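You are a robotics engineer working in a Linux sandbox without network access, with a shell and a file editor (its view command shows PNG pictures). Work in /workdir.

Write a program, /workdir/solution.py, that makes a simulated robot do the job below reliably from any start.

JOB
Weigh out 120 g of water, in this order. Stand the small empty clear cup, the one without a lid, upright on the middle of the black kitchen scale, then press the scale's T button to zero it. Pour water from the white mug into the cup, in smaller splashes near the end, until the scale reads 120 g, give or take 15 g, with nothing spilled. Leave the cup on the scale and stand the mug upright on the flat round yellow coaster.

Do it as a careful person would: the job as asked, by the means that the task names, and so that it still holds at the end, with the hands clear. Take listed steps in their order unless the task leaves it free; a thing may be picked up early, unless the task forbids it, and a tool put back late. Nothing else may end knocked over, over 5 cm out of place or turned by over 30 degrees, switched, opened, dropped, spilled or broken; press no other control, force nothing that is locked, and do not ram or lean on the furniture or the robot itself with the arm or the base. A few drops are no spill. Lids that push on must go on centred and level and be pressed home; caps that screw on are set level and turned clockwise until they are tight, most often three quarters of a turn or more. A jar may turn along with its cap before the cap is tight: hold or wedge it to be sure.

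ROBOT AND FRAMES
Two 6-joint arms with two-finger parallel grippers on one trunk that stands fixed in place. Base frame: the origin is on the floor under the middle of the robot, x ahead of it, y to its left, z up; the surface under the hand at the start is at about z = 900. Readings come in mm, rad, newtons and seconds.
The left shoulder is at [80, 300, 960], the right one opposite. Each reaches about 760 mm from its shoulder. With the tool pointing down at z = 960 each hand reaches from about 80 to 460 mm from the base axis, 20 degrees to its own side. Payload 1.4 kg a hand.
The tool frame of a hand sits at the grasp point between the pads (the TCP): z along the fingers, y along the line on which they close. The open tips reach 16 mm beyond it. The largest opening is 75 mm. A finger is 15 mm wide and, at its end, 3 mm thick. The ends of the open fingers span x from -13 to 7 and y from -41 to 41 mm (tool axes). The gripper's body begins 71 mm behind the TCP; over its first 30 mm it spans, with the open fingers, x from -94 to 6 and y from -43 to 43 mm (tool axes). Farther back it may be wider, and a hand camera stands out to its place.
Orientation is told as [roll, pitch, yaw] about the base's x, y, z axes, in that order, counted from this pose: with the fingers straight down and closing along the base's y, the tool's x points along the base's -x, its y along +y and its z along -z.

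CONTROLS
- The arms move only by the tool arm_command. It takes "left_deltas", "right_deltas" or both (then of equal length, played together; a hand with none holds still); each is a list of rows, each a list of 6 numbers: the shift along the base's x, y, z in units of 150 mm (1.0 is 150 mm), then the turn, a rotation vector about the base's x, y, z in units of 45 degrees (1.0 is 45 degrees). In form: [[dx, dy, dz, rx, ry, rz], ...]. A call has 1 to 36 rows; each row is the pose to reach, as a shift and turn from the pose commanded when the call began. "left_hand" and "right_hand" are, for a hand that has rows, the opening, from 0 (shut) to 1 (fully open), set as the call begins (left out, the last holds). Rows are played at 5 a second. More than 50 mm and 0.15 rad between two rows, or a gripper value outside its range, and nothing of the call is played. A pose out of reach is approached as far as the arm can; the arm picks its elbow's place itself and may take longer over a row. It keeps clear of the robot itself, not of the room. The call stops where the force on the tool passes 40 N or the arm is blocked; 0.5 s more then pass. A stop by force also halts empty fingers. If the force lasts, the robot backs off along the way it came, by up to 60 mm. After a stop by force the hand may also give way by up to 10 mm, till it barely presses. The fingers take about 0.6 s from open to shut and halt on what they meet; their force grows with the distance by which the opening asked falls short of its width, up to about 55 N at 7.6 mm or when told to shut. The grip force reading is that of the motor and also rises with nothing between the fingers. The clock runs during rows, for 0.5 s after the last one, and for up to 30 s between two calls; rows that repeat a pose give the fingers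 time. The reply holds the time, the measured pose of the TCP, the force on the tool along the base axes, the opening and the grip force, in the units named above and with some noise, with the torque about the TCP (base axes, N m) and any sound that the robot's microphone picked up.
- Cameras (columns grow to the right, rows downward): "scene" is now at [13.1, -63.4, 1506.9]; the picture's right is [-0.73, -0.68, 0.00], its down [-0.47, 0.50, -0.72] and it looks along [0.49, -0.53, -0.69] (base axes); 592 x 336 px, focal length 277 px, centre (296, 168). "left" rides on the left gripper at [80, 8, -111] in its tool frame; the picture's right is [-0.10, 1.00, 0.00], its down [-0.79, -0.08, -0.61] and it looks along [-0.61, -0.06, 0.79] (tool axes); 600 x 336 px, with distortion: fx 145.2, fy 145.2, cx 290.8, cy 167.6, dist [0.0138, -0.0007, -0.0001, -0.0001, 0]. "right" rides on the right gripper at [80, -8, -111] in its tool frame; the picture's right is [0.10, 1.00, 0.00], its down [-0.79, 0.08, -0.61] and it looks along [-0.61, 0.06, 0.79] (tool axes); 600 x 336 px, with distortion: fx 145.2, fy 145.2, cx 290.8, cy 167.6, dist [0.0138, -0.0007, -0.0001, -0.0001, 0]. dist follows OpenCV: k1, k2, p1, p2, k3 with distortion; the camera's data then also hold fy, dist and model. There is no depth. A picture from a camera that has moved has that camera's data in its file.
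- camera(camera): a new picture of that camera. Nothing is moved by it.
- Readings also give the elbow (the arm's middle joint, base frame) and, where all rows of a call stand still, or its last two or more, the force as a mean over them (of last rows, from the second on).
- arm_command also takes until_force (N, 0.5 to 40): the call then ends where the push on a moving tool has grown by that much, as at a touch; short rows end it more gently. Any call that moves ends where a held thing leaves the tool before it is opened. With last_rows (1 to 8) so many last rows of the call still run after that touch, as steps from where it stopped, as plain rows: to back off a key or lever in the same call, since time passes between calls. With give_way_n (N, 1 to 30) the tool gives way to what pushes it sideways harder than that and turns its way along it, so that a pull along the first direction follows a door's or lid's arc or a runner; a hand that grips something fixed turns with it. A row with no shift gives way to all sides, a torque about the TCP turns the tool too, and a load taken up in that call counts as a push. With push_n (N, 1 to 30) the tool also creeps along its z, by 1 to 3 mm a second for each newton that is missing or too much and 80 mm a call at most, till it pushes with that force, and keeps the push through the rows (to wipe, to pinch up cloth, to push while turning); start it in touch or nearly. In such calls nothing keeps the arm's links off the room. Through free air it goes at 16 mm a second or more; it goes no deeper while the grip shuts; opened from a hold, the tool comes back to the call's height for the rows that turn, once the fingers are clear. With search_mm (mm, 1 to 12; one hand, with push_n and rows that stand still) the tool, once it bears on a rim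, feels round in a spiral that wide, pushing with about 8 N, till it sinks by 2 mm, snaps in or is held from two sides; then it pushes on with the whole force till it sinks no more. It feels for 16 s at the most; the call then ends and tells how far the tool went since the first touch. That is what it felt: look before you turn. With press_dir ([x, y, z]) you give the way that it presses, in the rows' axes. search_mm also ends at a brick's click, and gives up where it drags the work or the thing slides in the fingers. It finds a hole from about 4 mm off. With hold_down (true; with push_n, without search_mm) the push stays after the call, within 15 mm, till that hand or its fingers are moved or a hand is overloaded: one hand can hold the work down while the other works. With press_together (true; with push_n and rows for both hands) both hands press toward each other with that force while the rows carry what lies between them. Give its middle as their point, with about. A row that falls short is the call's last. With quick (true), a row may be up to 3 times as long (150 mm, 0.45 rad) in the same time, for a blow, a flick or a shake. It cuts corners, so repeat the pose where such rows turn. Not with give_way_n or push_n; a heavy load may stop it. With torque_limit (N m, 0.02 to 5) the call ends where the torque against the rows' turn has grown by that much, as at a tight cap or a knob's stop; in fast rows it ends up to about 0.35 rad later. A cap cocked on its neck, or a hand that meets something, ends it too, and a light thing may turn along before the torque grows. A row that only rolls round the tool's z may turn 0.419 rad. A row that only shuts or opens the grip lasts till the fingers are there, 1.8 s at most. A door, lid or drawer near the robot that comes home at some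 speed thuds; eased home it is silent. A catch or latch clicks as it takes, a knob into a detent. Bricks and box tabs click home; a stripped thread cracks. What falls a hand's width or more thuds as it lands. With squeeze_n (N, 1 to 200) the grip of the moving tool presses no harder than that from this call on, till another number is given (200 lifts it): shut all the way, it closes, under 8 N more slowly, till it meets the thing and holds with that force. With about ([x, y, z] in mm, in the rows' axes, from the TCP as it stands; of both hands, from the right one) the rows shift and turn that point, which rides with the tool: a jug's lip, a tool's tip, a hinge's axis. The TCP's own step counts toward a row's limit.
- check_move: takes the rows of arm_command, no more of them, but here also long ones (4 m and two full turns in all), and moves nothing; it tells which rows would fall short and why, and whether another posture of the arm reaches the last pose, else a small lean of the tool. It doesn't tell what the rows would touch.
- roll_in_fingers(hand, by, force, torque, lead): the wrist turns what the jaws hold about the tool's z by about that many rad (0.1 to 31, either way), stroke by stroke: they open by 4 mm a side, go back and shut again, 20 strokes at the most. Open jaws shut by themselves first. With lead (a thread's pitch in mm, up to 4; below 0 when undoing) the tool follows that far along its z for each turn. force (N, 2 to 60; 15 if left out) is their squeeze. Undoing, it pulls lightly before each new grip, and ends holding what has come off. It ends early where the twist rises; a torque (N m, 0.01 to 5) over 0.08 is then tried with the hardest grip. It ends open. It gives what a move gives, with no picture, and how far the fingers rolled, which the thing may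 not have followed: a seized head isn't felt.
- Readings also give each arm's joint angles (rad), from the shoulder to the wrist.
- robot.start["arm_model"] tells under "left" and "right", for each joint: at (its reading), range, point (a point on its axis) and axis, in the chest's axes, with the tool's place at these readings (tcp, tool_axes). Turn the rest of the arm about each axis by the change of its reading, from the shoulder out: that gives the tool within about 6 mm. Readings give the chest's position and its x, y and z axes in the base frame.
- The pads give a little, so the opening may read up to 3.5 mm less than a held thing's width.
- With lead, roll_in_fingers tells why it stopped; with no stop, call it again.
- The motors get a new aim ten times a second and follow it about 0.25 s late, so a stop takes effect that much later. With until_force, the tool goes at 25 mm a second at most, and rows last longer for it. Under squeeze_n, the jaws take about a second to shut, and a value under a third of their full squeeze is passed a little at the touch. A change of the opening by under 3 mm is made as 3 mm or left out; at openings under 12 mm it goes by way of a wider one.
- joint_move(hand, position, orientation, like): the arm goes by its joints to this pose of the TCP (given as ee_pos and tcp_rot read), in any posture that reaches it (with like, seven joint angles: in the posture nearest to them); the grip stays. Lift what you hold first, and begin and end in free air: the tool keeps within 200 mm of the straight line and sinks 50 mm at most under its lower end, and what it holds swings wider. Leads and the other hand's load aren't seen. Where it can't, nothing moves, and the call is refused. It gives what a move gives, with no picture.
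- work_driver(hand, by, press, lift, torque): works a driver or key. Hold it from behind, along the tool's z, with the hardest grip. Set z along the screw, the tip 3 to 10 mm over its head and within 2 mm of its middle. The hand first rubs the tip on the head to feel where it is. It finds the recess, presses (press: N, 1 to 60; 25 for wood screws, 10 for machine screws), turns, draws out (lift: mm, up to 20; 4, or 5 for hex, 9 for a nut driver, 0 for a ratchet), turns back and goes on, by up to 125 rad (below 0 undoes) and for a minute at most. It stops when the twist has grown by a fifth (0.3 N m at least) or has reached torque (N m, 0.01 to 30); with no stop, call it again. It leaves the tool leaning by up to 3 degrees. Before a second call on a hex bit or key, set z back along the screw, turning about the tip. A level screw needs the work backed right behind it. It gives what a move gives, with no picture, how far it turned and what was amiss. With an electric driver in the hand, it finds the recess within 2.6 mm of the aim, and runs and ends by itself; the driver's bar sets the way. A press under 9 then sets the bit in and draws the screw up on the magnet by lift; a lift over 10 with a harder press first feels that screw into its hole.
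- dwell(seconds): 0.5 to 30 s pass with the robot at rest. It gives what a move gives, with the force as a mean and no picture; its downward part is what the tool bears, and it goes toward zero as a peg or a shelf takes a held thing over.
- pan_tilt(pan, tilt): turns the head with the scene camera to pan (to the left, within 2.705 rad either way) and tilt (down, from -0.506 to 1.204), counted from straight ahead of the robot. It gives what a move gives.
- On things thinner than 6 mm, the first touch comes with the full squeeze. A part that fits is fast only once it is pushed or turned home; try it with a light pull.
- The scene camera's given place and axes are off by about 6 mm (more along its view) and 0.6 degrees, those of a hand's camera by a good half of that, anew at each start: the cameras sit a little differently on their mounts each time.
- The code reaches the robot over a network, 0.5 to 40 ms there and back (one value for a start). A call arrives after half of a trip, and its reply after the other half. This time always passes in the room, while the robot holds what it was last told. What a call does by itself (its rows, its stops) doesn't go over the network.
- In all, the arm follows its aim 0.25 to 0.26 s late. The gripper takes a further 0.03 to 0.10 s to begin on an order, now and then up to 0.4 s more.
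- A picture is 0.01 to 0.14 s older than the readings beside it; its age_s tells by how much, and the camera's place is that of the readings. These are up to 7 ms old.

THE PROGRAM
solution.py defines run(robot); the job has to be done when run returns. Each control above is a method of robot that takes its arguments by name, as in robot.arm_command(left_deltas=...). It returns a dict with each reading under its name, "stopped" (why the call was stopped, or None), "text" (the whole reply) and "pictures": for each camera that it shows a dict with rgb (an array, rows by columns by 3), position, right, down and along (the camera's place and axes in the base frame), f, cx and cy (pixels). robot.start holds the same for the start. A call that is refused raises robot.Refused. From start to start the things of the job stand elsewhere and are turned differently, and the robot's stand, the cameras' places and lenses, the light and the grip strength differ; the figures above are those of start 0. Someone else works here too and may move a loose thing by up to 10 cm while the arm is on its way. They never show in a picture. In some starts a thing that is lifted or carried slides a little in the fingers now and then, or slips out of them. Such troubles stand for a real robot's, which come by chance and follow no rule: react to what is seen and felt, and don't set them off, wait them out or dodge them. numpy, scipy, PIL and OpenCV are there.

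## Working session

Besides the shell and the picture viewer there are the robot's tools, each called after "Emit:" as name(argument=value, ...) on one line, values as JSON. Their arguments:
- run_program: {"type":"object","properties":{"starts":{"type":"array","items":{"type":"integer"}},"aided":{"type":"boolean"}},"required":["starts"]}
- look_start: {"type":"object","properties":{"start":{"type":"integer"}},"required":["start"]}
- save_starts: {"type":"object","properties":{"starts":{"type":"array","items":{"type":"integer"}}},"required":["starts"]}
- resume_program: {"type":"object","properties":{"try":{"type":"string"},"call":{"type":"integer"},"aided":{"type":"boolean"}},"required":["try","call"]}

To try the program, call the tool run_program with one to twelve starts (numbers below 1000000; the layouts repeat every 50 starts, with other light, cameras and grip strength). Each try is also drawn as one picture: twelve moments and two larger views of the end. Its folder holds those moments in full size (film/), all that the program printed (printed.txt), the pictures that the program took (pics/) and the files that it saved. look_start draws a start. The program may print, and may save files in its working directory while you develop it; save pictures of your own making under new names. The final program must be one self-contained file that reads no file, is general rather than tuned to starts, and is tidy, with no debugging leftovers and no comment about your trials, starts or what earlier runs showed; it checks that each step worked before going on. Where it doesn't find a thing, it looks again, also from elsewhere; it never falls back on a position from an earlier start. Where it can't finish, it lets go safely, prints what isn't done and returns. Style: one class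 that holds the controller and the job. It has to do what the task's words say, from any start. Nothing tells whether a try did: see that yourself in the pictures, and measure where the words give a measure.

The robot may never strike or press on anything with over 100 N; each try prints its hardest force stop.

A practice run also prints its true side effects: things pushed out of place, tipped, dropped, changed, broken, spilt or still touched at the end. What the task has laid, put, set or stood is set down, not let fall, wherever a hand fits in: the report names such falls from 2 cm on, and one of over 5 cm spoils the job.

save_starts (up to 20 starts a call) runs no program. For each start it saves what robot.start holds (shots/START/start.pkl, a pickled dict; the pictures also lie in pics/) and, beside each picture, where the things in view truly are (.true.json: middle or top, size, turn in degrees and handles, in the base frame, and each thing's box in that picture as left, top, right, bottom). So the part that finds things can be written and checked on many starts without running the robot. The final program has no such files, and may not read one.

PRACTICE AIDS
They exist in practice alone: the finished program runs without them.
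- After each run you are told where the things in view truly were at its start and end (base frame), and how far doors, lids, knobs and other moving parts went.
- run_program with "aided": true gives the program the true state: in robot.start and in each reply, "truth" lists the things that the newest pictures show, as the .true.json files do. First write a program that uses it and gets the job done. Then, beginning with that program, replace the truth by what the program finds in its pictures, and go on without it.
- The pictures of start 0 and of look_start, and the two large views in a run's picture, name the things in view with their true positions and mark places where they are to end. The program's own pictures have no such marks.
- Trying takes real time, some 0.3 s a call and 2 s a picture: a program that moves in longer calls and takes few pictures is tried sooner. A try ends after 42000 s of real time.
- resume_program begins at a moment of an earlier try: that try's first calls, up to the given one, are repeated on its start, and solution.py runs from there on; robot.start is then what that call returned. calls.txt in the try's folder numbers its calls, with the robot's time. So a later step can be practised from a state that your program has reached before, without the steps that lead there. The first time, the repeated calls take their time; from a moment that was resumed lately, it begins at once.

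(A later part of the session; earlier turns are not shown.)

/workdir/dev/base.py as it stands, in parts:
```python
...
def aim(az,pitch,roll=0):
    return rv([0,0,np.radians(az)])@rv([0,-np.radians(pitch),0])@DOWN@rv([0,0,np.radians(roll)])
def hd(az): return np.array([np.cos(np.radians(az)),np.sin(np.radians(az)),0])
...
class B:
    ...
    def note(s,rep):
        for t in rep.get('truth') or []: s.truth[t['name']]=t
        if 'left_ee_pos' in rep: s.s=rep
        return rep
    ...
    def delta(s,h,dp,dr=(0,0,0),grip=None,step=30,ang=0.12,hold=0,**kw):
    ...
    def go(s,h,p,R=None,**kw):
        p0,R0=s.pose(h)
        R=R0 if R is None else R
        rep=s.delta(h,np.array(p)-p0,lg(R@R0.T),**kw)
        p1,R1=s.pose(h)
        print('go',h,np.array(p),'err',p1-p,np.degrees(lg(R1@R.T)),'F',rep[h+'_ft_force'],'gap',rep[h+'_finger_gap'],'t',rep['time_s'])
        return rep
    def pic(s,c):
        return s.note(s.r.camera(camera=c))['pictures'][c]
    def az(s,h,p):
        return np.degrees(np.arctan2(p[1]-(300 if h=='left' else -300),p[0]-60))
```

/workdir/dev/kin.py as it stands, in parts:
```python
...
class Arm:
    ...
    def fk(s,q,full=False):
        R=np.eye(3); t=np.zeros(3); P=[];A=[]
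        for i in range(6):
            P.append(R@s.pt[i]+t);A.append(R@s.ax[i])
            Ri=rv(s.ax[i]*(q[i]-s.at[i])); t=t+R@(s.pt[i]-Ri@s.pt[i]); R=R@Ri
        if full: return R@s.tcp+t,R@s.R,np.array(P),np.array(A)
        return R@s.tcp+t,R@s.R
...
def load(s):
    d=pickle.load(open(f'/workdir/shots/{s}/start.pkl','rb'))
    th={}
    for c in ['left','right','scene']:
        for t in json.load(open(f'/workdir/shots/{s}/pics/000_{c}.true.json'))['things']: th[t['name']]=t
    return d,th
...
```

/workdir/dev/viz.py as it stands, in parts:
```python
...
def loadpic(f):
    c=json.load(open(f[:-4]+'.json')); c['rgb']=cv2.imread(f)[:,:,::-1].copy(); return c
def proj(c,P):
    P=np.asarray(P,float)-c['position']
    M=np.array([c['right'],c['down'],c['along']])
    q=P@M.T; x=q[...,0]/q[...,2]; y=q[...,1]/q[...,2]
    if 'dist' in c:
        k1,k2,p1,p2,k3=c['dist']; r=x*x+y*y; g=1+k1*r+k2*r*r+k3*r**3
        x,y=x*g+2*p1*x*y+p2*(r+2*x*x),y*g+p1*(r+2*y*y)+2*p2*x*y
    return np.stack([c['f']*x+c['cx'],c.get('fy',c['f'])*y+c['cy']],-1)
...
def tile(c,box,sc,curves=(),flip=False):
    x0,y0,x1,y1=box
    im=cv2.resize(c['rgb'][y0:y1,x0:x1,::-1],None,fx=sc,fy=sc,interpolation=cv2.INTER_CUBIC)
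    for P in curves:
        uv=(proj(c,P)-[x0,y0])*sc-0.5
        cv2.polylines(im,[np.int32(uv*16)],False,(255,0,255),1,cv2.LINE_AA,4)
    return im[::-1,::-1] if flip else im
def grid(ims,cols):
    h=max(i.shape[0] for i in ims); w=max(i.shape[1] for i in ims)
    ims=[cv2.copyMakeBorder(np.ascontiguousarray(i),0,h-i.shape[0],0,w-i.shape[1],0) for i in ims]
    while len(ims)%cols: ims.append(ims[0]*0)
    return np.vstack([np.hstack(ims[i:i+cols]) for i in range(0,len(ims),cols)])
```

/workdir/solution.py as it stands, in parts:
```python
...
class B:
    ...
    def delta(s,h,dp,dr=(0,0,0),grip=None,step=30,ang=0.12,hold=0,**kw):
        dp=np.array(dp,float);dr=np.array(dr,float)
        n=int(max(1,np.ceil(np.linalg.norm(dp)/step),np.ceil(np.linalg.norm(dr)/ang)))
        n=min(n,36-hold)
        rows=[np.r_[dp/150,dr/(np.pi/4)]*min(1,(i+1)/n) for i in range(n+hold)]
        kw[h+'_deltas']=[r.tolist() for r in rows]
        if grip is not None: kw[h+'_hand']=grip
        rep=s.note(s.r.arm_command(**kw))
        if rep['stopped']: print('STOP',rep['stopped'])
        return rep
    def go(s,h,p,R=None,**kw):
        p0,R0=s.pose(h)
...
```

View /tmp/m.png

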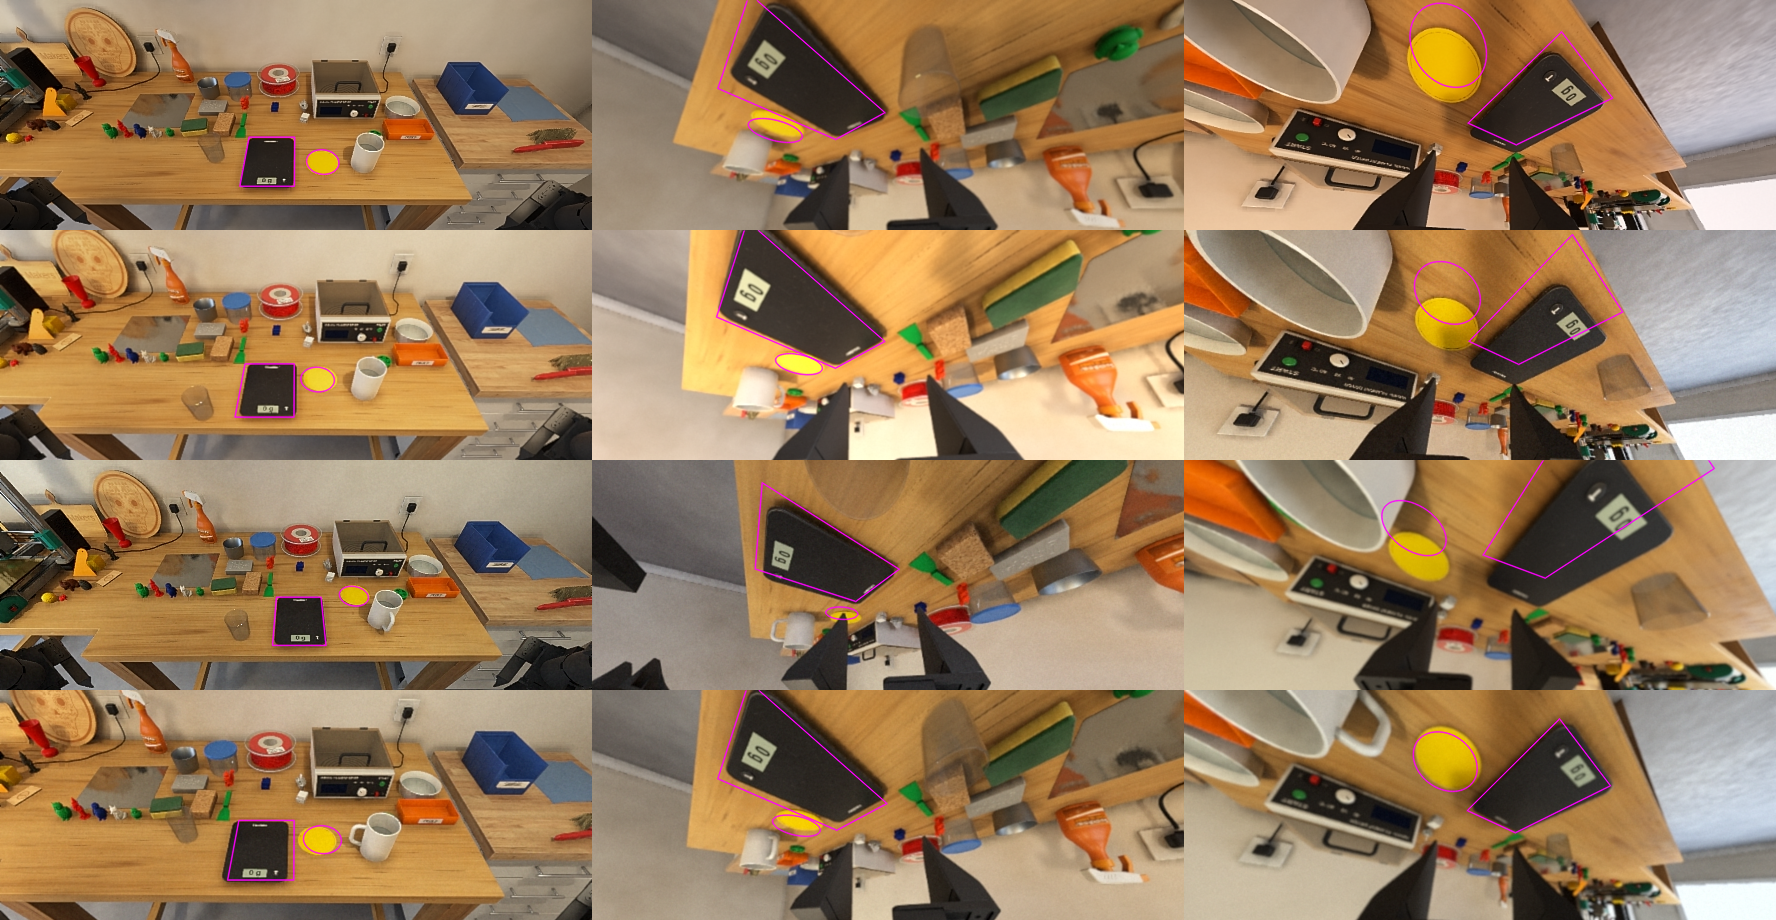

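```bash
cd /workdir; cat > dev/v0.py <<'E'
import numpy as np, cv2
from types import SimpleNamespace as NS
from scipy.spatial.transform import Rotation as Rot
from scipy.optimize import least_squares
def rv(v): return Rot.from_rotvec(v).as_matrix()
def lg(R): return Rot.from_matrix(R).as_rotvec()
DOWN=np.diag([-1.,1,-1])
def view(c):
    rgb=c['rgb'].astype(np.float32); r,g,b=rgb.transpose(2,0,1)
    ax=Rot.from_matrix(np.array([c['right'],c['down'],c['along']]).T).as_matrix()
    m=dict(luma=rgb.mean(2),dark=-(r-0.6*b),yellow=(np.minimum(r,g)-b)-0.55*(np.maximum(r,g)-b))
    return NS(rgb=rgb,pos=np.array(c['position'],float),ax=ax,f=np.array([c['f'],c.get('fy',c['f'])]),c=np.array([c['cx'],c['cy']])-0.5,dist=c.get('dist',[0]*5),m=m)
def project(v,P,pose=None):
    pos,ax=pose or (v.pos,v.ax)
    q=(P-pos)@ax; z=np.maximum(q[...,2],1e-3); x=q[...,0]/z; y=q[...,1]/z
    k1,k2,p1,p2,k3=v.dist; r=np.minimum(x*x+y*y,9); g=1+r*(k1+r*(k2+r*k3))
    return np.stack([x*g+2*p1*x*y+p2*(r+2*x*x),y*g+p1*(r+2*y*y)+2*p2*x*y],-1)*v.f+v.c
def sample(m,uv):
    u=np.clip(uv,-9,9999).reshape(-1,uv.shape[-2],2).astype(np.float32)
    return cv2.remap(m,u,None,cv2.INTER_LINEAR,borderMode=cv2.BORDER_CONSTANT,borderValue=(np.nan,)*4).reshape(uv.shape[:-1]+m.shape[2:])
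def outline(v,P,pose=None,gap=3):
    uv=project(v,P,pose); idx=cv2.convexHull(np.clip(uv,-3000,3000).astype(np.float32),returnPoints=False)[:,0]
    H=P[np.r_[idx,idx[0]]]; h=np.clip(uv[np.r_[idx,idx[0]]],-200,800)
    s=np.r_[0,np.cumsum(np.linalg.norm(np.diff(h,axis=0),axis=1))]
    t=np.arange(0,s[-1]-0.2,gap)
    at=lambda t:np.stack([np.interp(t,s,H[:,k]) for k in range(3)],-1)
    Q=at(t); d=project(v,at(t+0.1),pose)-project(v,Q,pose); d/=np.linalg.norm(d,axis=1)[:,None]+1e-12
    return Q,np.c_[d[:,1],-d[:,0]]
def rrect(a,b,r,z,cx=0):
    out=[]
    for k,(sx,sy) in enumerate(((1,1),(-1,1),(-1,-1),(1,-1))):
        t=np.linspace(0,np.pi/2,7)+k*np.pi/2
        out.append(np.c_[cx+sx*(a-r)+r*np.cos(t),sy*(b-r)+r*np.sin(t),np.full(7,z)])
    return np.vstack(out)
def circ(r,z,n=36):
    t=np.arange(n)*2*np.pi/n; return np.c_[r*np.cos(t),r*np.sin(t),np.full(n,z)]
def edges(v,cue,Q,n,pose,w,thr):
    uv=project(v,Q,pose); t=np.arange(-w-1,w+1.01,0.5)
    pr=sample(v.m[cue],uv[:,None]+t[None,:,None]*n[:,None])
    g=np.nan_to_num(pr[:,:-4]-pr[:,4:]); t=t[2:-2]
    k=np.clip(np.argmax(g*(1-0.3*(t/w)**2),1),1,len(t)-2); i=np.arange(len(k))
    a,b,c=g[i,k-1],g[i,k],g[i,k+1]
    off=t[k]+0.25*np.clip((c-a)/np.maximum(2*b-a-c,1e-3),-2,2)
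    ok=(b>thr)&np.isfinite(pr).all(1)
    return Q[ok],n[ok],(uv+off[:,None]*n)[ok]
def shapes(S,C,g):
    return [(np.vstack([rrect(110,85,g[0],18),rrect(110,85,g[0],g[1]),rrect(110-g[2],85-g[2],g[0],0)])+S,'dark',20),
            (rrect(g[4],g[5],0.2,18,g[3])+S,'luma',25),(np.vstack([circ(56,0),circ(56,4)])+C,'yellow',15)]
def locate(v,tcp,sh,x=None):
    pose=lambda x:(tcp+x[3:]+rv(x[:3])@(v.pos-tcp),rv(x[:3])@v.ax)
    if x is None:
        a=np.radians(np.arange(-12,12.1,2)); G=np.stack(np.meshgrid(a,a,a),-1).reshape(-1,3); Rs=rv(G); sc=0
        for P,cue,thr in sh:
            Q,n=outline(v,P,None,6); m=cv2.GaussianBlur(v.m[cue],(0,0),2)
            if not len(Q): continue
            uv=project(v,tcp+np.einsum('pi,gij->gpj',Q-tcp,Rs))
            sc=sc+np.clip(np.nan_to_num(sample(m,uv-4*n)-sample(m,uv+4*n))/thr/3,-1,1).sum(1)
        x=np.r_[G[np.argmax(sc)],0,0,0]
    for w in (8,5,3,2.5):
        E=[edges(v,cue,*o,pose(x),w,thr) for P,cue,thr in sh for o in [outline(v,P,pose(x))] if len(o[0])]
        Q,n,uv=[np.vstack(e) for e in zip(*E)]; wt=np.ones(len(Q))
        for it in range(3):
            f=lambda x:((project(v,Q,pose(x))-uv)*n).sum(1)
            r=least_squares(lambda x:np.r_[f(x)*wt,x[:3]/0.1,x[3:]/6],x,method='lm'); x=r.x
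            wt=1/np.sqrt(1+(f(x)/(0.2*w))**2)
    cov=np.linalg.inv(r.jac.T@r.jac)
    return x,pose(x),(np.abs(f(x))<0.7).sum(),len(Q),np.sqrt(np.diag(cov)),E
E
cat > /tmp/a.py <<'E'
from viz import *
import v0
from v0 import *
g=[14,11,6,-86,13,32]
data=[]
for s in (59,61,72,80):
    st,th,log=pickle.load(open(f'runs/006_start{s}/log.pkl','rb'))
    S=np.array(th['kitchen scale']['centre'])-[0,0,9]; C=np.array(th['round coaster']['centre'])-[0,0,2]
    for i in range(4,24):
        h,c,r=log[i]; data.append([s,i,h,view(c),np.array(r[h+'_ee_pos']),S,C,None,r])
for it in range(4):
    res=[locate(d[3],d[4],shapes(d[5],d[6],g),d[7]) for d in data]
    for d,r in zip(data,res): d[7]=r[0]
    def f(g):
        out=[]
        for d,r in zip(data,res):
            if r[2]<90: continue
            for (P,_,_),(Q,n,uv) in list(zip(shapes(d[5],d[6],g),r[5]))[:2]:
                v=d[3]; 
                dd=(project(v,Q,r[1])*n).sum(1)
                vv=NS(**{**v.__dict__,'dist':[0]*5})
                u=project(vv,P,r[1]); u0=project(vv,Q,r[1])+uv-project(v,Q,r[1])
                H=cv2.convexHull(u.astype(np.float32))
                out+= [cv2.pointPolygonTest(H,(float(a),float(b)),True) for a,b in u0]
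        return np.array(out)
    g=least_squares(f,g,loss='cauchy',f_scale=0.5,diff_step=1e-2,max_nfev=6).x; print(g)
ims=[]
for d,r in zip(data,res):
    R=Rot.from_euler('xyz',d[8][d[2]+'_tcp_rot']).as_matrix()@DOWN
    print(d[0],d[1],'rot(tool)',np.degrees(R.T@r[0][:3]).round(1),'t',r[0][3:].round(1),r[2],r[3],'sd',r[4][3:].max().round(1))
    if d[1] in (4,8,18):
        X,Y=np.meshgrid(np.arange(-30,-125,-0.5),np.arange(100,-100,-0.5),indexing='ij')
        ims.append(np.uint8(np.nan_to_num(sample(d[3].rgb,project(d[3],np.stack([X,Y,X*0+18],-1)+d[5],r[1]))))[:,:,::-1])
cv2.imwrite('/tmp/m.png',grid(ims,3))
pickle.dump([(d[0],d[1],d[2],d[8],r[0],r[2],r[4]) for d,r in zip(data,res)],open('/tmp/cal.pkl','wb'))
E
./py /tmp/a.py
```

```text
[ 19.33  11.34   5.09 -86.34  12.61  31.34]
[ 20.17  11.82   4.57 -86.41  12.5   31.05]
[ 20.51  12.19   4.29 -86.44  12.44  30.94]
[ 20.69  12.39   4.18 -86.45  12.41  30.9 ]
59 4 rot(tool) [ 1.3  0.4 -4.7] t [ -8.8 -10.3  -4.5] 170 282 sd 1.4
59 5 rot(tool) [ 0.8  1.5 -4.5] t [-8.3 -9.3  1.2] 152 208 sd 1.5
59 6 rot(tool) [ 0.8  1.7 -4.4] t [ -3.5 -13.9  -8.2] 167 235 sd 3.8
59 7 rot(tool) [ 0.9  2.1 -4.2] t [-11.1  -3.3 -15.2] 147 224 sd 0.9
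59 8 rot(tool) [ 1.5  2.2 -4.6] t [-6.9  4.1 -1. ] 180 205 sd 0.9
59 9 rot(tool) [ 0.5  1.9 -4.3] t [-11.5   1.2  -7.2] 149 182 sd 1.9
59 10 rot(tool) [ 0.2  2.2 -3.7] t [-6.4  2.7 -5.6] 160 210 sd 1.5
59 11 rot(tool) [ 1.   1.8 -3.4] t [-9.7 -9.1 -7.6] 143 198 sd 1.2
59 12 rot(tool) [-0.5  3.2 -4.3] t [-1.8 -2.1  1.1] 138 151 sd 2.7
59 13 rot(tool) [ 0.5  1.9 -4.6] t [-11.6   2.   -3.8] 158 194 sd 2.3
59 14 rot(tool) [-1.   2.5  3. ] t [ -4.   -3.2 -10.5] 210 215 sd 1.3
59 15 rot(tool) [-1.4  1.7  3.3] t [ -5.6  -4.7 -12.7] 191 196 sd 1.0
59 16 rot(tool) [-0.9  2.3  2.7] t [-2.6  0.  -9.4] 220 240 sd 0.8
59 17 rot(tool) [-0.8  2.8  2.6] t [ -5.8  -2.9 -15.6] 200 217 sd 0.8
59 18 rot(tool) [-0.4  2.4  2.7] t [ -4.9  -4.4 -11.5] 140 152 sd 1.3
59 19 rot(tool) [-1.   3.2  2.2] t [  0.7  -3.1 -14. ] 152 186 sd 0.7
59 20 rot(tool) [-0.6  3.   1.7] t [  0.5  -5.6 -15.1] 226 244 sd 0.7
59 21 rot(tool) [-0.5  2.9  1.7] t [ -1.4  -3.6 -14.9] 222 246 sd 0.7
59 22 rot(tool) [-0.7  2.7  1.9] t [ -2.6  -3.9 -14.9] 223 242 sd 0.7
59 23 rot(tool) [-0.5  2.7  2. ] t [ -3.1  -2.8 -15.3] 202 229 sd 0.6
61 4 rot(tool) [-0.7 -1.5  0.9] t [  1.7 -15.7  -0.8] 178 252 sd 1.4
61 5 rot(tool) [-0.8 -1.2  1.9] t [ -0.2 -17.   -0.5] 136 221 sd 1.2
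61 6 rot(tool) [ 0.2 -0.8  1.5] t [  5.9 -16.4   0.5] 168 263 sd 1.2
61 7 rot(tool) [-0.3 -0.2  1. ] t [ 1.3 -7.   4.4] 158 183 sd 2.9
61 8 rot(tool) [0.8 0.  0.7] t [ 2.9 -6.4 -4.1] 194 211 sd 0.8
61 9 rot(tool) [-0.6 -0.7  1.5] t [ -3.2 -12.4  -0.4] 151 178 sd 2.0
61 10 rot(tool) [ 0.  -0.4  1. ] t [ 3.8 -6.  -1.4] 169 199 sd 1.7
61 11 rot(tool) [ 1.5 -0.5  1.1] t [ 3.1 -7.5 -3.6] 165 194 sd 1.1
61 12 rot(tool) [ 0.5 -1.   1.7] t [-0.  -6.8  1.3] 152 176 sd 2.4
61 13 rot(tool) [-0.5 -0.7  0.9] t [ 0.3 -7.8  3.4] 149 178 sd 2.8
61 14 rot(tool) [-1.5  3.8  0. ] t [ -3.8  -5.5 -16.5] 198 204 sd 1.3
61 15 rot(tool) [-1.8  1.6  0.5] t [ -5.1  -6.1 -16.3] 175 189 sd 1.0
61 16 rot(tool) [-1.3 -1.6 -0.6] t [ 9.9  2.7 14.9] 200 214 sd 1.3
61 17 rot(tool) [-1.3  6.1 -0.1] t [ -6.2  -8.4 -31.2] 176 201 sd 0.9
61 18 rot(tool) [-1.   2.6  0.1] t [ -1.2  -5.2 -10.6] 124 137 sd 1.8
61 19 rot(tool) [-1.6  3.  -0.8] t [  2.3  -5.  -15.6] 196 241 sd 0.6
61 20 rot(tool) [-0.7  5.1 -1.5] t [ -0.5 -13.  -27.5] 234 264 sd 0.5
61 21 rot(tool) [-2.1  0.1 -0.7] t [ 0.6 -8.4 -0.4] 222 257 sd 0.6
61 22 rot(tool) [-1.1  3.1 -1.1] t [ -2.   -8.5 -18.9] 202 245 sd 0.7
61 23 rot(tool) [-1.   5.1 -1. ] t [ -4.4  -9.3 -29.7] 190 219 sd 0.7
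72 4 rot(tool) [-1.6 -0.   3.4] t [-9.5 -6.5  2.8] 142 187 sd 1.9
72 5 rot(tool) [-1.2  2.   3.5] t [-5.  -5.3  4.8] 129 166 sd 1.6
72 6 rot(tool) [-1.1  0.8  4. ] t [-9.4 -5.9  1.9] 153 227 sd 1.4
72 7 rot(tool) [-2.3  0.4  4.1] t [-9.7 -8.9 -0.7] 146 190 sd 1.3
72 8 rot(tool) [-0.2  1.4  3.2] t [-4.8  7.9  4.5] 130 145 sd 1.4
72 9 rot(tool) [0.4 1.6 3.4] t [-4.   5.6 -1.3] 132 149 sd 2.2
72 10 rot(tool) [-0.4  1.   3.7] t [-6.7  6.   0.4] 155 175 sd 0.8
72 11 rot(tool) [0.6 1.1 3.5] t [-4.6  6.6  1.7] 171 188 sd 0.8
72 12 rot(tool) [0.4 1.1 3.5] t [-5.2  6.8  1.8] 189 204 sd 0.8
72 13 rot(tool) [0.4 1.1 3.5] t [-5.2  6.7  1.7] 183 197 sd 0.8
72 14 rot(tool) [-0.3  4.8 -3.9] t [ -2.3  -5.4 -12.9] 210 218 sd 1.3
72 15 rot(tool) [-1.6  3.3 -3.1] t [ 1.5 -4.2 -6.7] 124 133 sd 2.0
72 16 rot(tool) [-0.2  3.6 -3.9] t [  0.4  -0.7 -12.7] 229 249 sd 0.9
72 17 rot(tool) [-0.1  6.9 -4.1] t [ -7.6 -10.7 -32. ] 188 218 sd 0.8
72 18 rot(tool) [ 0.   2.9 -4.2] t [ 3.2 -9.6 -8. ] 189 216 sd 0.8
72 19 rot(tool) [-0.3  3.7 -4.4] t [  2.7  -7.5 -11.1] 243 294 sd 0.4
72 20 rot(tool) [ 3.5  7.5 -6.9] t [ -6.2 -17.  -37.4] 199 223 sd 0.5
72 21 rot(tool) [ 1.9  3.1 -4.1] t [ -1.5  -9.3 -10.1] 161 176 sd 1.0
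72 22 rot(tool) [-1.6  2.7 -3.9] t [ -1.3  -3.7 -10. ] 158 185 sd 1.1
72 23 rot(tool) [-3.   8.6 -4.5] t [ -7.1  -7.9 -46.3] 193 242 sd 0.8
80 4 rot(tool) [ 0.4 -4.2  0.6] t [-11.4 -13.8   6.6] 149 250 sd 1.5
80 5 rot(tool) [-1.1 -3.4  1.9] t [-12.2  -9.4   9.7] 130 212 sd 1.4
80 6 rot(tool) [ 1.2 -3.7  1.1] t [ -9.1 -13.4   5. ] 133 257 sd 1.0
80 7 rot(tool) [ 0.9 -5.3  0.6] t [-4.8 -4.1 31.8] 144 167 sd 3.5
80 8 rot(tool) [ 0.9 -2.3  0.5] t [-9.1 -4.   7.9] 197 215 sd 0.8
80 9 rot(tool) [ 0.1 -2.6  1.3] t [-17.8  -7.1   9. ] 139 168 sd 2.3
80 10 rot(tool) [ 2.1 -3.5 -0.4] t [-10.  -11.4  16.9] 162 192 sd 1.7
80 11 rot(tool) [-0.1 -2.8  0.7] t [-9.6 -2.   7.9] 161 185 sd 1.2
80 12 rot(tool) [ 2.1 -1.4  1.2] t [-9.7 -7.1 13.2] 143 167 sd 3.1
80 13 rot(tool) [ 1.  -2.3  0.7] t [-10.3  -5.1  14.9] 138 167 sd 3.2
80 14 rot(tool) [ 1.3 -1.6 -0.9] t [-1.1 -3.6 -4.1] 187 199 sd 1.4
80 15 rot(tool) [ 1.7 -0.9 -1.1] t [ 1.5 -1.9 -5.1] 164 173 sd 1.2
80 16 rot(tool) [ 1.3 -1.2 -1. ] t [ 0.5 -2.5 -2.9] 245 275 sd 0.8
80 17 rot(tool) [ 1.4 -1.7 -1.3] t [-0.4  0.  -4. ] 173 184 sd 1.0
80 18 rot(tool) [ 2.2 -1.6 -1.3] t [-1.5  1.1 -7.7] 124 149 sd 1.6
80 19 rot(tool) [ 1.  -1.  -1.4] t [ 1.5  1.2 -3.2] 130 138 sd 1.2
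80 20 rot(tool) [ 0.8 -1.8 -1.2] t [ 1.6 -1.4 -3.3] 200 222 sd 0.7
80 21 rot(tool) [ 0.6 -1.9 -1.4] t [-0.1  0.6 -4.8] 207 245 sd 0.5
80 22 rot(tool) [ 1.  -1.6 -1.5] t [ 0.5  1.  -4.5] 214 249 sd 0.6
80 23 rot(tool) [ 1.1 -1.8 -1.4] t [ 0.2  0.8 -4.1] 191 231 sd 0.7
```

View /tmp/m.png

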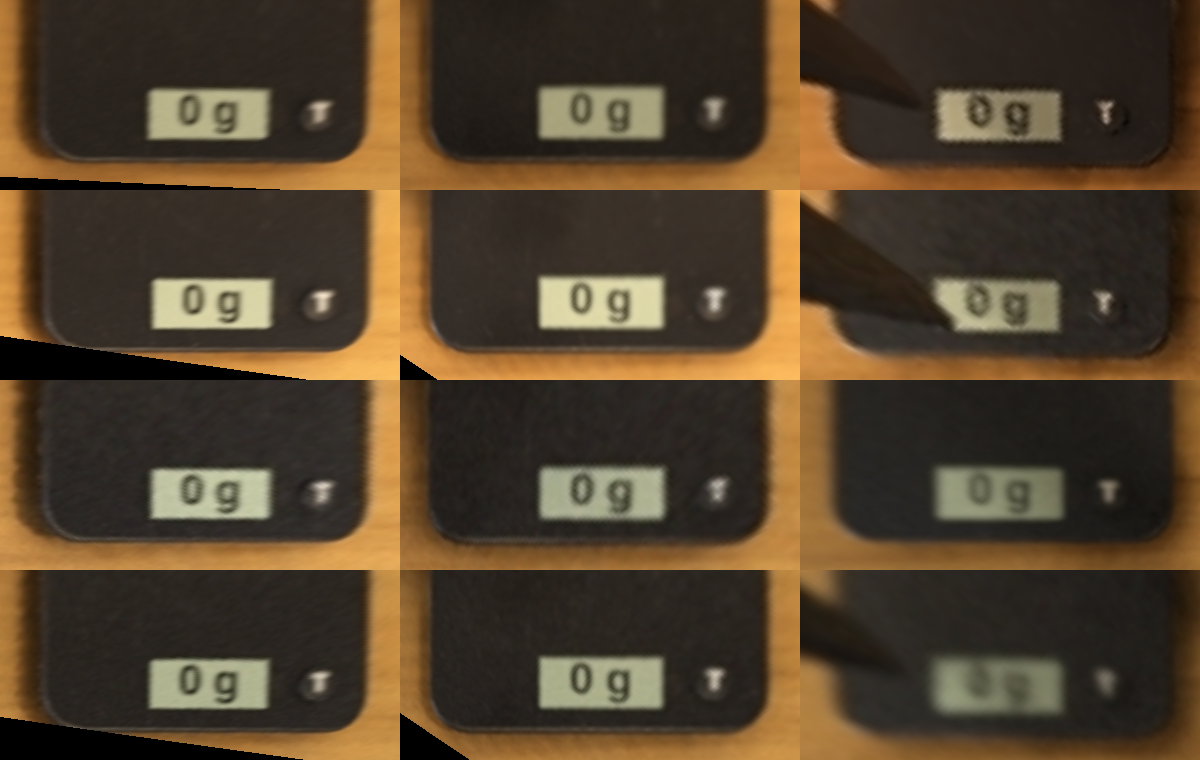

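```bash
cd /workdir; cat > /tmp/a.py <<'E'
from viz import *
cal=pickle.load(open('/tmp/cal.pkl','rb'))
for s in (59,61,72):
    st,th,log=pickle.load(open(f'runs/006_start{s}/log.pkl','rb'))
    arm=Arm(st['arm_model']['right'])
    for (s_,i,h,r,x,n,sd) in cal:
        if s_!=s or h!='right': continue
        q=np.array(r['right_joint angles'])[[0,1,3,4,5,6]]; c=log[i][1]
        R=Rot.from_euler('xyz',r['right_tcp_rot']).as_matrix()@DOWN
        print(s,i,q,'fk',(arm.fk(q)[0]-r['right_ee_pos']).round(1),'cam',(R.T@(c['position']-r['right_ee_pos'])).round(1),'age',c['age_s'],'dz',x[5].round(1),r['right_ft_force'],r['right_moment'])
E
./py /tmp/a.py; grep "go right" runs/006_start72/printed.txt | cut -c1-110
```

```text
59 14 [0.3  0.64 0.53 1.49 1.57 0.01] fk [-0.1 -0.4  0.3] cam [  81.5   -8.  -110.4] age 0.038 dz -10.5 [-8.2, -2.6, -7.1] [0.06, -0.22, 0.01]
59 15 [ 0.32  0.8   0.29  1.46  1.35 -0.37] fk [-0.1 -0.2 -0.1] cam [  81.4   -7.9 -111.1] age 0.019 dz -12.7 [0.4, -0.6, 0.6] [0.11, -0.34, -0.06]
59 16 [ 0.3   0.14  1.57  0.63  1.52 -0.  ] fk [-0.2 -0.1 -0.6] cam [  82.3   -8.4 -111.2] age 0.044 dz -9.4 [6.6, 2.5, 4.1] [0.0, 0.06, -0.01]
59 17 [0.5  0.77 0.32 1.48 1.58 0.  ] fk [0.2 0.  0.4] cam [  81.4   -7.9 -110.5] age 0.022 dz -15.6 [-4.4, -1.9, -3.0] [0.03, -0.19, -0.01]
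59 18 [0.68 0.67 0.6  1.52 1.57 0.  ] fk [-0.1  0.2 -0.1] cam [  81.8   -8.  -110.7] age 0.047 dz -11.5 [0.3, 0.8, -1.1] [0.05, -0.12, 0.02]
59 19 [ 0.62  0.65  0.8   0.84  1.57 -0.  ] fk [ 0.2 -0.1 -0.6] cam [  81.3   -7.8 -111.4] age 0.028 dz -14.0 [0.1, 0.7, -0.8] [0.02, 0.02, -0.05]
59 20 [0.67 0.81 0.35 1.28 1.8  0.29] fk [-0.  -0.5  0.4] cam [  81.3   -8.3 -111.6] age 0.043 dz -15.1 [-5.2, -3.4, -2.3] [0.04, -0.07, 0.01]
59 21 [0.64 0.83 0.3  1.33 1.75 0.36] fk [-0.4  0.2  0.2] cam [  81.5   -8.4 -111.2] age 0.034 dz -14.9 [-1.5, -1.6, 0.5] [-0.01, -0.03, 0.0]
59 22 [0.63 0.83 0.28 1.35 1.72 0.21] fk [ 0.2 -0.1  0.4] cam [  81.4   -8.1 -110.8] age 0.038 dz -14.9 [-1.9, -0.7, -0.4] [0.05, -0.05, -0.04]
59 23 [0.62 0.82 0.31 1.36 1.7  0.17] fk [-0.1  0.1 -0.2] cam [  81.4   -7.9 -110.8] age 0.019 dz -15.3 [1.7, 2.1, 0.1] [0.0, -0.02, -0.08]
61 14 [0.3  0.63 0.55 1.45 1.57 0.01] fk [-0.  -0.7  0. ] cam [  80.    -8.2 -109.9] age 0.027 dz -16.5 [-9.6, -3.9, -9.4] [0.19, -0.49, 0.05]
61 15 [ 0.33  0.83  0.28  1.42  1.36 -0.38] fk [ 0.2 -0.3 -0.1] cam [  80.1   -8.9 -110.1] age 0.035 dz -16.3 [3.3, 1.2, -2.2] [0.28, -0.77, -0.1]
61 16 [ 0.29  0.1   1.57  0.7   1.5  -0.  ] fk [-0.1  0.2  0.2] cam [  80.    -8.2 -110.2] age 0.052 dz 14.9 [3.0, 1.1, 2.9] [-0.01, 0.01, -0.01]
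61 17 [0.5  0.77 0.31 1.44 1.57 0.01] fk [-0.1  0.1 -0.2] cam [  80.4   -8.7 -109.6] age 0.052 dz -31.2 [-3.6, -3.1, -2.6] [0.2, -0.39, 0.04]
61 18 [0.68 0.65 0.67 1.48 1.58 0.01] fk [-0.2  0.1 -0.1] cam [  80.4   -8.3 -109.7] age 0.026 dz -10.6 [7.8, 5.3, 5.1] [0.22, -0.18, -0.03]
61 19 [ 0.62  0.67  0.73  0.94  1.58 -0.  ] fk [-0.1  0.2  0. ] cam [  80.6   -8.8 -110.1] age 0.033 dz -15.6 [-4.4, -2.1, -1.6] [-0.02, -0.02, -0.03]
61 20 [0.67 0.83 0.33 1.31 1.78 0.27] fk [0.1 0.1 0.5] cam [  80.5   -8.2 -109.9] age 0.04 dz -27.5 [-2.8, -2.2, -2.8] [0.06, -0.08, 0.05]
61 21 [0.64 0.89 0.24 1.4  1.75 0.36] fk [ 0.3 -0.2  0.4] cam [  79.9   -8.6 -110. ] age 0.024 dz -0.4 [1.0, 1.4, -2.4] [-0.15, 0.06, 0.0]
61 22 [0.63 0.85 0.25 1.37 1.72 0.2 ] fk [-0.1 -0.2  0.2] cam [  80.2   -8.5 -109.7] age 0.031 dz -18.9 [0.6, 0.3, -0.5] [-0.04, -0.03, -0.07]
61 23 [0.59 0.8  0.32 1.38 1.66 0.13] fk [ 0.  -0.2 -0.4] cam [  80.    -8.7 -110.1] age 0.047 dz -29.7 [-2.2, -0.4, -2.4] [0.02, -0.05, -0.02]
72 14 [0.09 0.56 0.65 1.44 1.57 0.  ] fk [-0.2  0.   0.1] cam [  80.2   -7.9 -109.9] age 0.032 dz -12.9 [-8.7, -0.8, -7.4] [0.04, -0.37, -0.01]
72 15 [ 0.12  0.56  0.74  1.33  1.32 -0.42] fk [ 0.3 -0.1 -0.1] cam [  80.1   -8.4 -110.2] age 0.025 dz -6.7 [3.5, -0.6, 3.2] [-0.01, 0.05, -0.05]
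72 16 [ 0.1   0.07  1.65  0.56  1.55 -0.01] fk [0.2 0.1 0.7] cam [  80.3   -7.6 -110.3] age 0.018 dz -12.7 [4.1, 1.2, 2.6] [0.01, 0.08, 0.03]
72 17 [0.32 0.75 0.33 1.42 1.58 0.  ] fk [-0.2  0.3 -0.5] cam [  79.8   -8.  -110. ] age 0.034 dz -32.0 [-4.3, -2.0, -2.9] [0.15, -0.41, -0.04]
72 18 [0.49 0.68 0.61 1.44 1.58 0.  ] fk [ 0.4 -0.3  0. ] cam [  80.    -8.6 -110.2] age 0.027 dz -8.0 [6.8, 3.1, 1.8] [0.3, -0.58, 0.01]
72 19 [0.46 0.37 1.2  0.79 1.57 0.  ] fk [-0.   0.4  0.1] cam [  80.1   -8.  -110. ] age 0.02 dz -11.1 [6.0, 3.0, 3.8] [-0.01, 0.0, -0.01]
72 20 [0.53 0.78 0.33 1.39 1.87 0.45] fk [ 0.3 -0.1  0. ] cam [  79.9   -8.  -110.1] age 0.036 dz -37.4 [-2.2, -1.5, -1.8] [0.19, -0.4, 0.05]
72 21 [0.29 0.56 0.75 1.32 1.52 0.6 ] fk [ 0.1 -0.5  0.2] cam [  79.6   -7.9 -110.3] age 0.019 dz -10.1 [11.0, 3.1, 6.6] [-0.08, 0.05, 0.02]
72 22 [ 0.42  0.56  0.69  1.3   1.58 -0.64] fk [0.2 0.3 0.5] cam [  80.1   -8.3 -110.3] age 0.045 dz -10.0 [5.9, 1.5, 4.0] [-0.04, 0.11, -0.02]
72 23 [ 0.39  0.71  0.35  1.34  1.59 -0.27] fk [-0.  -0.3  0.3] cam [  80.6   -8.4 -109.4] age 0.038 dz -46.3 [-5.6, -2.1, -3.9] [0.37, -0.87, 0.09]
go right [ 308.4 -303.   990. ] err [-2.7 -0.7 -3.1] [0.06 0.8  0.  ] F [-0.7, -0.1, -2.2] gap 74.9 t 2.7
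go right [ 200 -480 1050] err [-0.4  2.8  4.4] [-0.52 -0.31  0.15] F [4.0, -0.4, 3.1] gap 74.9 t 7.4
go right [ 488. -260. 1090.] err [13.7 -1.6  2.9] [ 0.43 -3.05 -0.45] F [-8.7, -0.8, -7.4] gap 74.9 t 38.0
go right [ 528. -220. 1080.] err [-11.1  -2.7  -2.8] [-1.79  2.17 -0.25] F [3.5, -0.6, 3.2] gap 74.9 t 39.8
go right [ 498. -260. 1060.] err [ 2.5  4.8 -3.9] [0.15 0.69 1.46] F [4.1, 1.2, 2.6] gap 74.9 t 41.5
go right [ 520.56 -132.7  1090.  ] err [ 10.44 -12.1   12.7 ] [ 1.68 -6.48 -2.09] F [-4.3, -2.0, -2.9] gap 74.
go right [ 443.29  -83.93 1060.  ] err [24.21 -1.07 -4.9 ] [ 1.59 -3.7  -1.77] F [6.8, 3.1, 1.8] gap 74.9 t 44
go right [ 528.  -70. 1070.] err [-21.4  -9.8  -6.7] [-2.4   4.87  0.13] F [6.0, 3.0, 3.8] gap 74.9 t 46.0
go right [ 508.  -70. 1080.] err [ 6.8  1.2 17.5] [ 2.75 -5.3   2.44] F [-2.2, -1.5, -1.8] gap 74.9 t 47.7
go right [ 508. -130. 1100.] err [ -9.5  -4.2 -22.9] [-2.49  5.22  1.88] F [11.0, 3.1, 6.6] gap 74.9 t 49.3
go right [ 508. -130. 1100.] err [-0.3 -1.8  0.9] [1.26 1.4  0.02] F [5.9, 1.5, 4.0] gap 74.9 t 52.5
go right [ 520.56 -132.7  1090.  ] err [14.24 12.8  35.2 ] [ -4.98 -14.85  14.41] F [-5.6, -2.1, -3.9] gap 74.
go right [ 200 -480 1060] err [-23.3 -14.3 -24.8] [7.44 4.38 0.91] F [2.1, -2.9, 3.0] gap 74.9 t 58.0
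```

```bash
cd /workdir
cat dev/base.py - > solution.py <<'E'
def run(robot):
    b=B(robot); b.note(robot.dwell(seconds=0.5)); b.pic('scene')
    b.go('left',[400,80,965],aim(-45,20),grip=0,squeeze_n=200)
    cup=np.array(b.truth['rinsing cup']['centre']); a=b.az('right',cup)-8
    side=np.cross(Z,hd(a))
    Rrel=aim(0,60).T   # mug axes (x away from handle) in tool
    def mug():
        p,R=b.pose('right'); m=b.truth['plastic mug']
        best=None
        for r in np.arange(-10,10,0.5):
          for y in np.arange(-6,6,1):
            for x in np.arange(-4,4.1,2):
              M=R@rv(np.radians([x,y,r]))@Rrel
              e=np.sum((M@[-53.5,0,8]-(np.array(m['handles'][0])-m['centre']))**2)+(np.degrees(np.arccos(M[2,2]))-m['tilt'])**2+0.02*(x*x+y*y+r*r)
              if best is None or e<best[0]: best=(e,M)
        M=best[1]; return R.T@M, R.T@(np.array(m['centre'])+M@[19.5,0,-55]-p)
    Rm,pm=mug(); print(pm,np.degrees(lg(Rm@Rrel.T)))
    def pose(t,h=12,back=10):
        M=rv(-np.radians(t)*hd(a))@rv([0,0,np.radians(a)])
        lip=np.r_[cup[:2],1003+h]-back*side
        R=M@Rm.T; return lip-M@[0,41,110]-R@pm,R
    b.delta('right',[0,0,50],step=10)
    b.go('right',*pose(35,50,40),step=10,ang=0.03)
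    b.go('right',*pose(38,30,15),step=5,ang=0.03)
    b.go('right',*pose(40,22),step=5,ang=0.03)
    last=pose(40,22)
    for t in (42,44,46,48,50,52,54,56,58,60,62,64,56):
        n=pose(t,max(10,22-(t-40)))
        b.delta('right',n[0]-last[0],lg(n[1]@last[1].T),ang=0.015); last=n
        b.pic('left'); rep=b.note(robot.dwell(seconds=2)); b.pic('left'); m=b.truth['plastic mug']
        p,R=b.pose('right');M=R@Rm
        print(t,round(np.degrees(np.arccos(M[2,2])),1),m['tilt'],m['centre'],'lip',p+R@pm+M@[0,41,110],[k for k in m if k not in ('name','centre','size','yaw','tilt','foot_top_z','handles')],[l for l in rep['text'].split('\n') if 'sound' in l or 'hear' in l],b.truth['rinsing cup']['centre'])
        if t==58: b.pic('scene'); b.pic('right')
E
```

```text
(no output)
```

Emit:
resume_program(try="005_start4", call=56, aided=true)

```text
start 4: the program ran to its end; ended at 127 s after 61 calls; force stops 0; side effects: jug is still touched; picture: runs/008_start4/film.png
truly, at the start (base frame, mm): rinsing cup middle [536.0, 277.0, 943.0], turned 95.0 degrees; kitchen scale pan top [548.0, 90.0, 918.0], turned -90.0 degrees; kitchen scale tare button middle [444.0, 35.0, 919.0], slid to -0.0 (shut 0.0, open 2.0); plastic mug middle [474.0, -205.0, 955.0], turned 173.0 degrees; round coaster middle [644.0, -86.0, 902.0], turned -80.0 degrees; kitchen scale middle [530.0, 90.0, 909.0], turned -90.0 degrees; gear bearing middle [660.0, -300.0, 907.0], turned -90.0 degrees; sorting tray middle [687.0, -430.0, 917.0], turned -90.0 degrees; sponge middle [700.0, 390.0, 916.0]; chick figurine middle [672.0, 480.0, 920.0], turned -60.0 degrees; sanding block middle [720.0, 280.0, 915.0], turned -2.0 degrees; fox figurine middle [667.0, 529.0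, 925.0], turned -100.0 degrees; plastic scraper middle [725.0, 212.0, 906.0], turned -90.0 degrees
truly, at the end (base frame, mm): rinsing cup middle [558.0, 89.0, 961.0], turned 67.0 degrees; kitchen scale pan top [548.0, 90.0, 918.0], turned -90.0 degrees; kitchen scale tare button middle [444.0, 35.0, 919.0], slid to -0.0 (shut 0.0, open 2.0); plastic mug middle [586.0, -3.0, 1008.0], turned -151.0 degrees; round coaster middle [644.0, -86.0, 902.0], turned -80.0 degrees; kitchen scale middle [530.0, 90.0, 909.0], turned -90.0 degrees; cracked print middle [760.0, -37.0, 914.0], turned -110.0 degrees; dryer heat dial middle [751.0, -230.0, 944.0], turned to -45.0 degrees (shut -45.0, open 45.0); gear bearing middle [660.0, -300.0, 907.0], turned -90.0 degrees; toy sailboat middle [837.0, -36.0, 923.0], turned -80.0 degrees; cracked print middle [831.0, 88.0, 917.0], turned -90.0 degrees; plastic scraper middle [725.0, 212.0, 906.0], turned -90.0 degrees; dryer power switch middle [759.0, -283.0, 928.0], slid to 0.0 (shut 0.0, open 9.0); dryer start button middle [762.0, -292.0, 968.0], slid to -0.0 (shut 0.0, open 2.0); sanding block middle [720.0, 280.0, 915.0], turned -2.0 degrees; filament dryer middle [904.0, -200.0, 952.0], turned -90.0 degrees
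truly, parts that move: kitchen scale tare button slides from 0 (shut) to 2 (open) mm: -0 at the start, -0 to 2 on the way, -0 at the end; dryer heat dial turns from -45 (shut) to 45 (open) degrees: -45 at the start, -45 to -45 on the way, -45 at the end; dryer power switch slides from 0 (shut) to 9 (open) mm: 0 at the start, 0 to 0 on the way, 0 at the end; dryer lid turns from 0 (shut) to 100 (open) degrees: -0 at the start, -0 to -0 on the way, -0 at the end; dryer start button slides from 0 (shut) to 2 (open) mm: -0 at the start, -0 to -0 on the way, -0 at the end
go left [400  80 965] err [-0.6  0.1  6. ] [-0.76 -0.37 -0.71] F [1.9, -0.2, 2.3] gap 0.0 t 68.5
[ 2.08  0.77 96.63] [-2.  -2.  -8.5]
go right [ 540.33  -41.95 1028.69] err [-7.03 -7.95 -7.39] [ 0.21  1.75 -1.47] F [-7.6, -5.8, -6.1] gap 10.5 t 75.0
go right [ 528.42  -21.33 1012.11] err [ 10.48 -18.87  11.49] [ 2.03  0.47 -0.96] F [0.1, -3.7, -3.0] gap 10.5 t 76.7
go right [ 526.27  -17.59 1006.41] err [ 12.63 -22.51  17.09] [ 3.77  1.46 -0.95] F [0.2, -4.3, -1.5] gap 10.5 t 77.4
42 36.6 35 [593.0, -16.0, 1018.0] lip [ 578.29   55.62 1047.75] [] [] [558.0, 89.0, 961.0]
44 36.6 35 [593.0, -16.0, 1018.0] lip [ 578.19   55.72 1047.55] [] [] [558.0, 89.0, 961.0]
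46 36.6 35 [593.0, -16.0, 1018.0] lip [ 578.09   55.82 1047.35] [] [] [558.0, 89.0, 961.0]
48 36.6 35 [593.0, -16.0, 1018.0] lip [ 578.09   55.92 1047.15] [] [] [558.0, 89.0, 961.0]
50 36.6 35 [592.0, -15.0, 1017.0] lip [ 578.09   56.02 1046.95] [] [] [558.0, 89.0, 961.0]
52 36.6 35 [592.0, -15.0, 1017.0] lip [ 578.11   56.12 1046.64] [] [] [558.0, 89.0, 961.0]
54 36.6 35 [592.0, -15.0, 1017.0] lip [ 578.11   56.12 1046.24] [] [] [558.0, 89.0, 961.0]
56 36.6 35 [592.0, -15.0, 1017.0] lip [ 578.11   56.12 1046.14] [] [] [558.0, 89.0, 961.0]
58 36.6 35 [592.0, -15.0, 1017.0] lip [ 578.11   56.22 1045.94] [] [] [558.0, 89.0, 961.0]
60 36.6 35 [592.0, -15.0, 1017.0] lip [ 578.11   56.32 1045.84] [] [] [558.0, 89.0, 961.0]
62 36.6 35 [592.0, -15.0, 1016.0] lip [ 578.11   56.42 1045.64] [] [] [558.0, 89.0, 961.0]
64 36.6 35 [592.0, -15.0, 1016.0] lip [ 578.11   56.52 1045.44] [] [] [558.0, 89.0, 961.0]
56 29.0 28 [586.0, -3.0, 1008.0] lip [ 574.47   63.36 1045.2 ] [] [] [558.0, 89.0, 961.0]
```

```bash
cd /workdir; ls runs/008_start4/film | head -20; cat > /tmp/a.py <<'E'
from viz import *
import glob
D='runs/008_start4/pics/'
s=sorted(glob.glob(D+'*scene.png'))[-1]; l=sorted(glob.glob(D+'*left.png'))[-5]; r=sorted(glob.glob(D+'*right.png'))[-1]
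cv2.imwrite('/tmp/m.png',grid([tile(loadpic(s),(150,40,400,208),2),tile(loadpic(l),(50,0,550,336),1,[],1),tile(loadpic(r),(50,0,550,336),1,[],1)],3))
E
./py /tmp/a.py
```

```text
00_0s.png
01_10s.png
02_22s.png
03_27s.png
04_38s.png
05_66s.png
06_75s.png
07_88s.png
08_103s.png
09_111s.png
10_118s.png
11_127s.png
```

View /tmp/m.png

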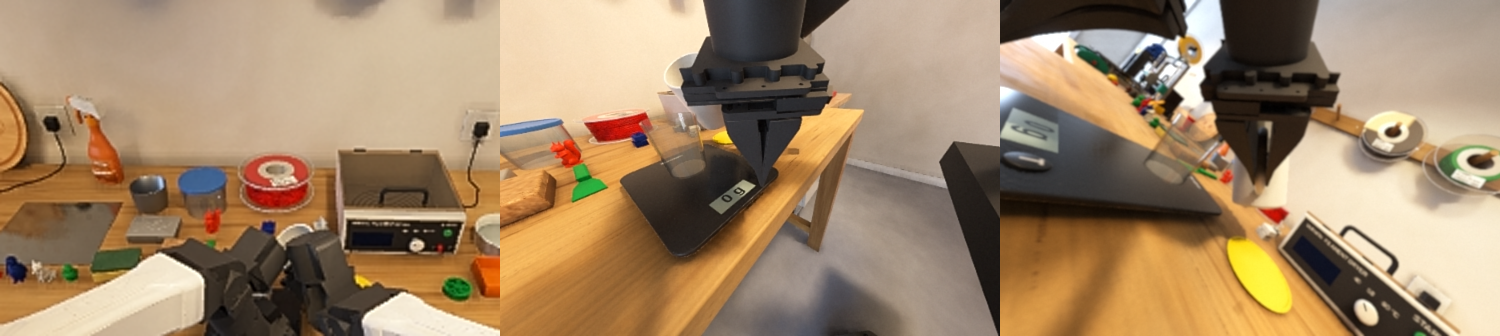

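```bash
cd /workdir; python3 - <<'E'
s=open('solution.py').read()
s=s.replace("b.go('left',[400,80,965],aim(-45,20),grip=0,squeeze_n=200)","b.go('left',[470,240,975],aim(-10,22,-25),grip=0,squeeze_n=200)")
s=s.replace("if rep['stopped']: print('STOP',rep['stopped'])","if rep['stopped']: print('STOP',rep['stopped'])\n        for k in rep:\n            if 'short' in k: print(k,rep[k])")
s=s.replace("b.go('right',*pose(40,22),step=5,ang=0.03)","b.go('right',*pose(40,22),step=5,ang=0.03);b.go('right',*pose(40,22),step=5,ang=0.03)")
open('solution.py','w').write(s)
E
python3 -c "
import PIL; from PIL import ImageFont; print(PIL.__version__, ImageFont.load_default(40).getname())"; fc-list | head -5
```

```text
12.3.0 ('Aileron', 'Regular')bash: fc-list: command not found
```

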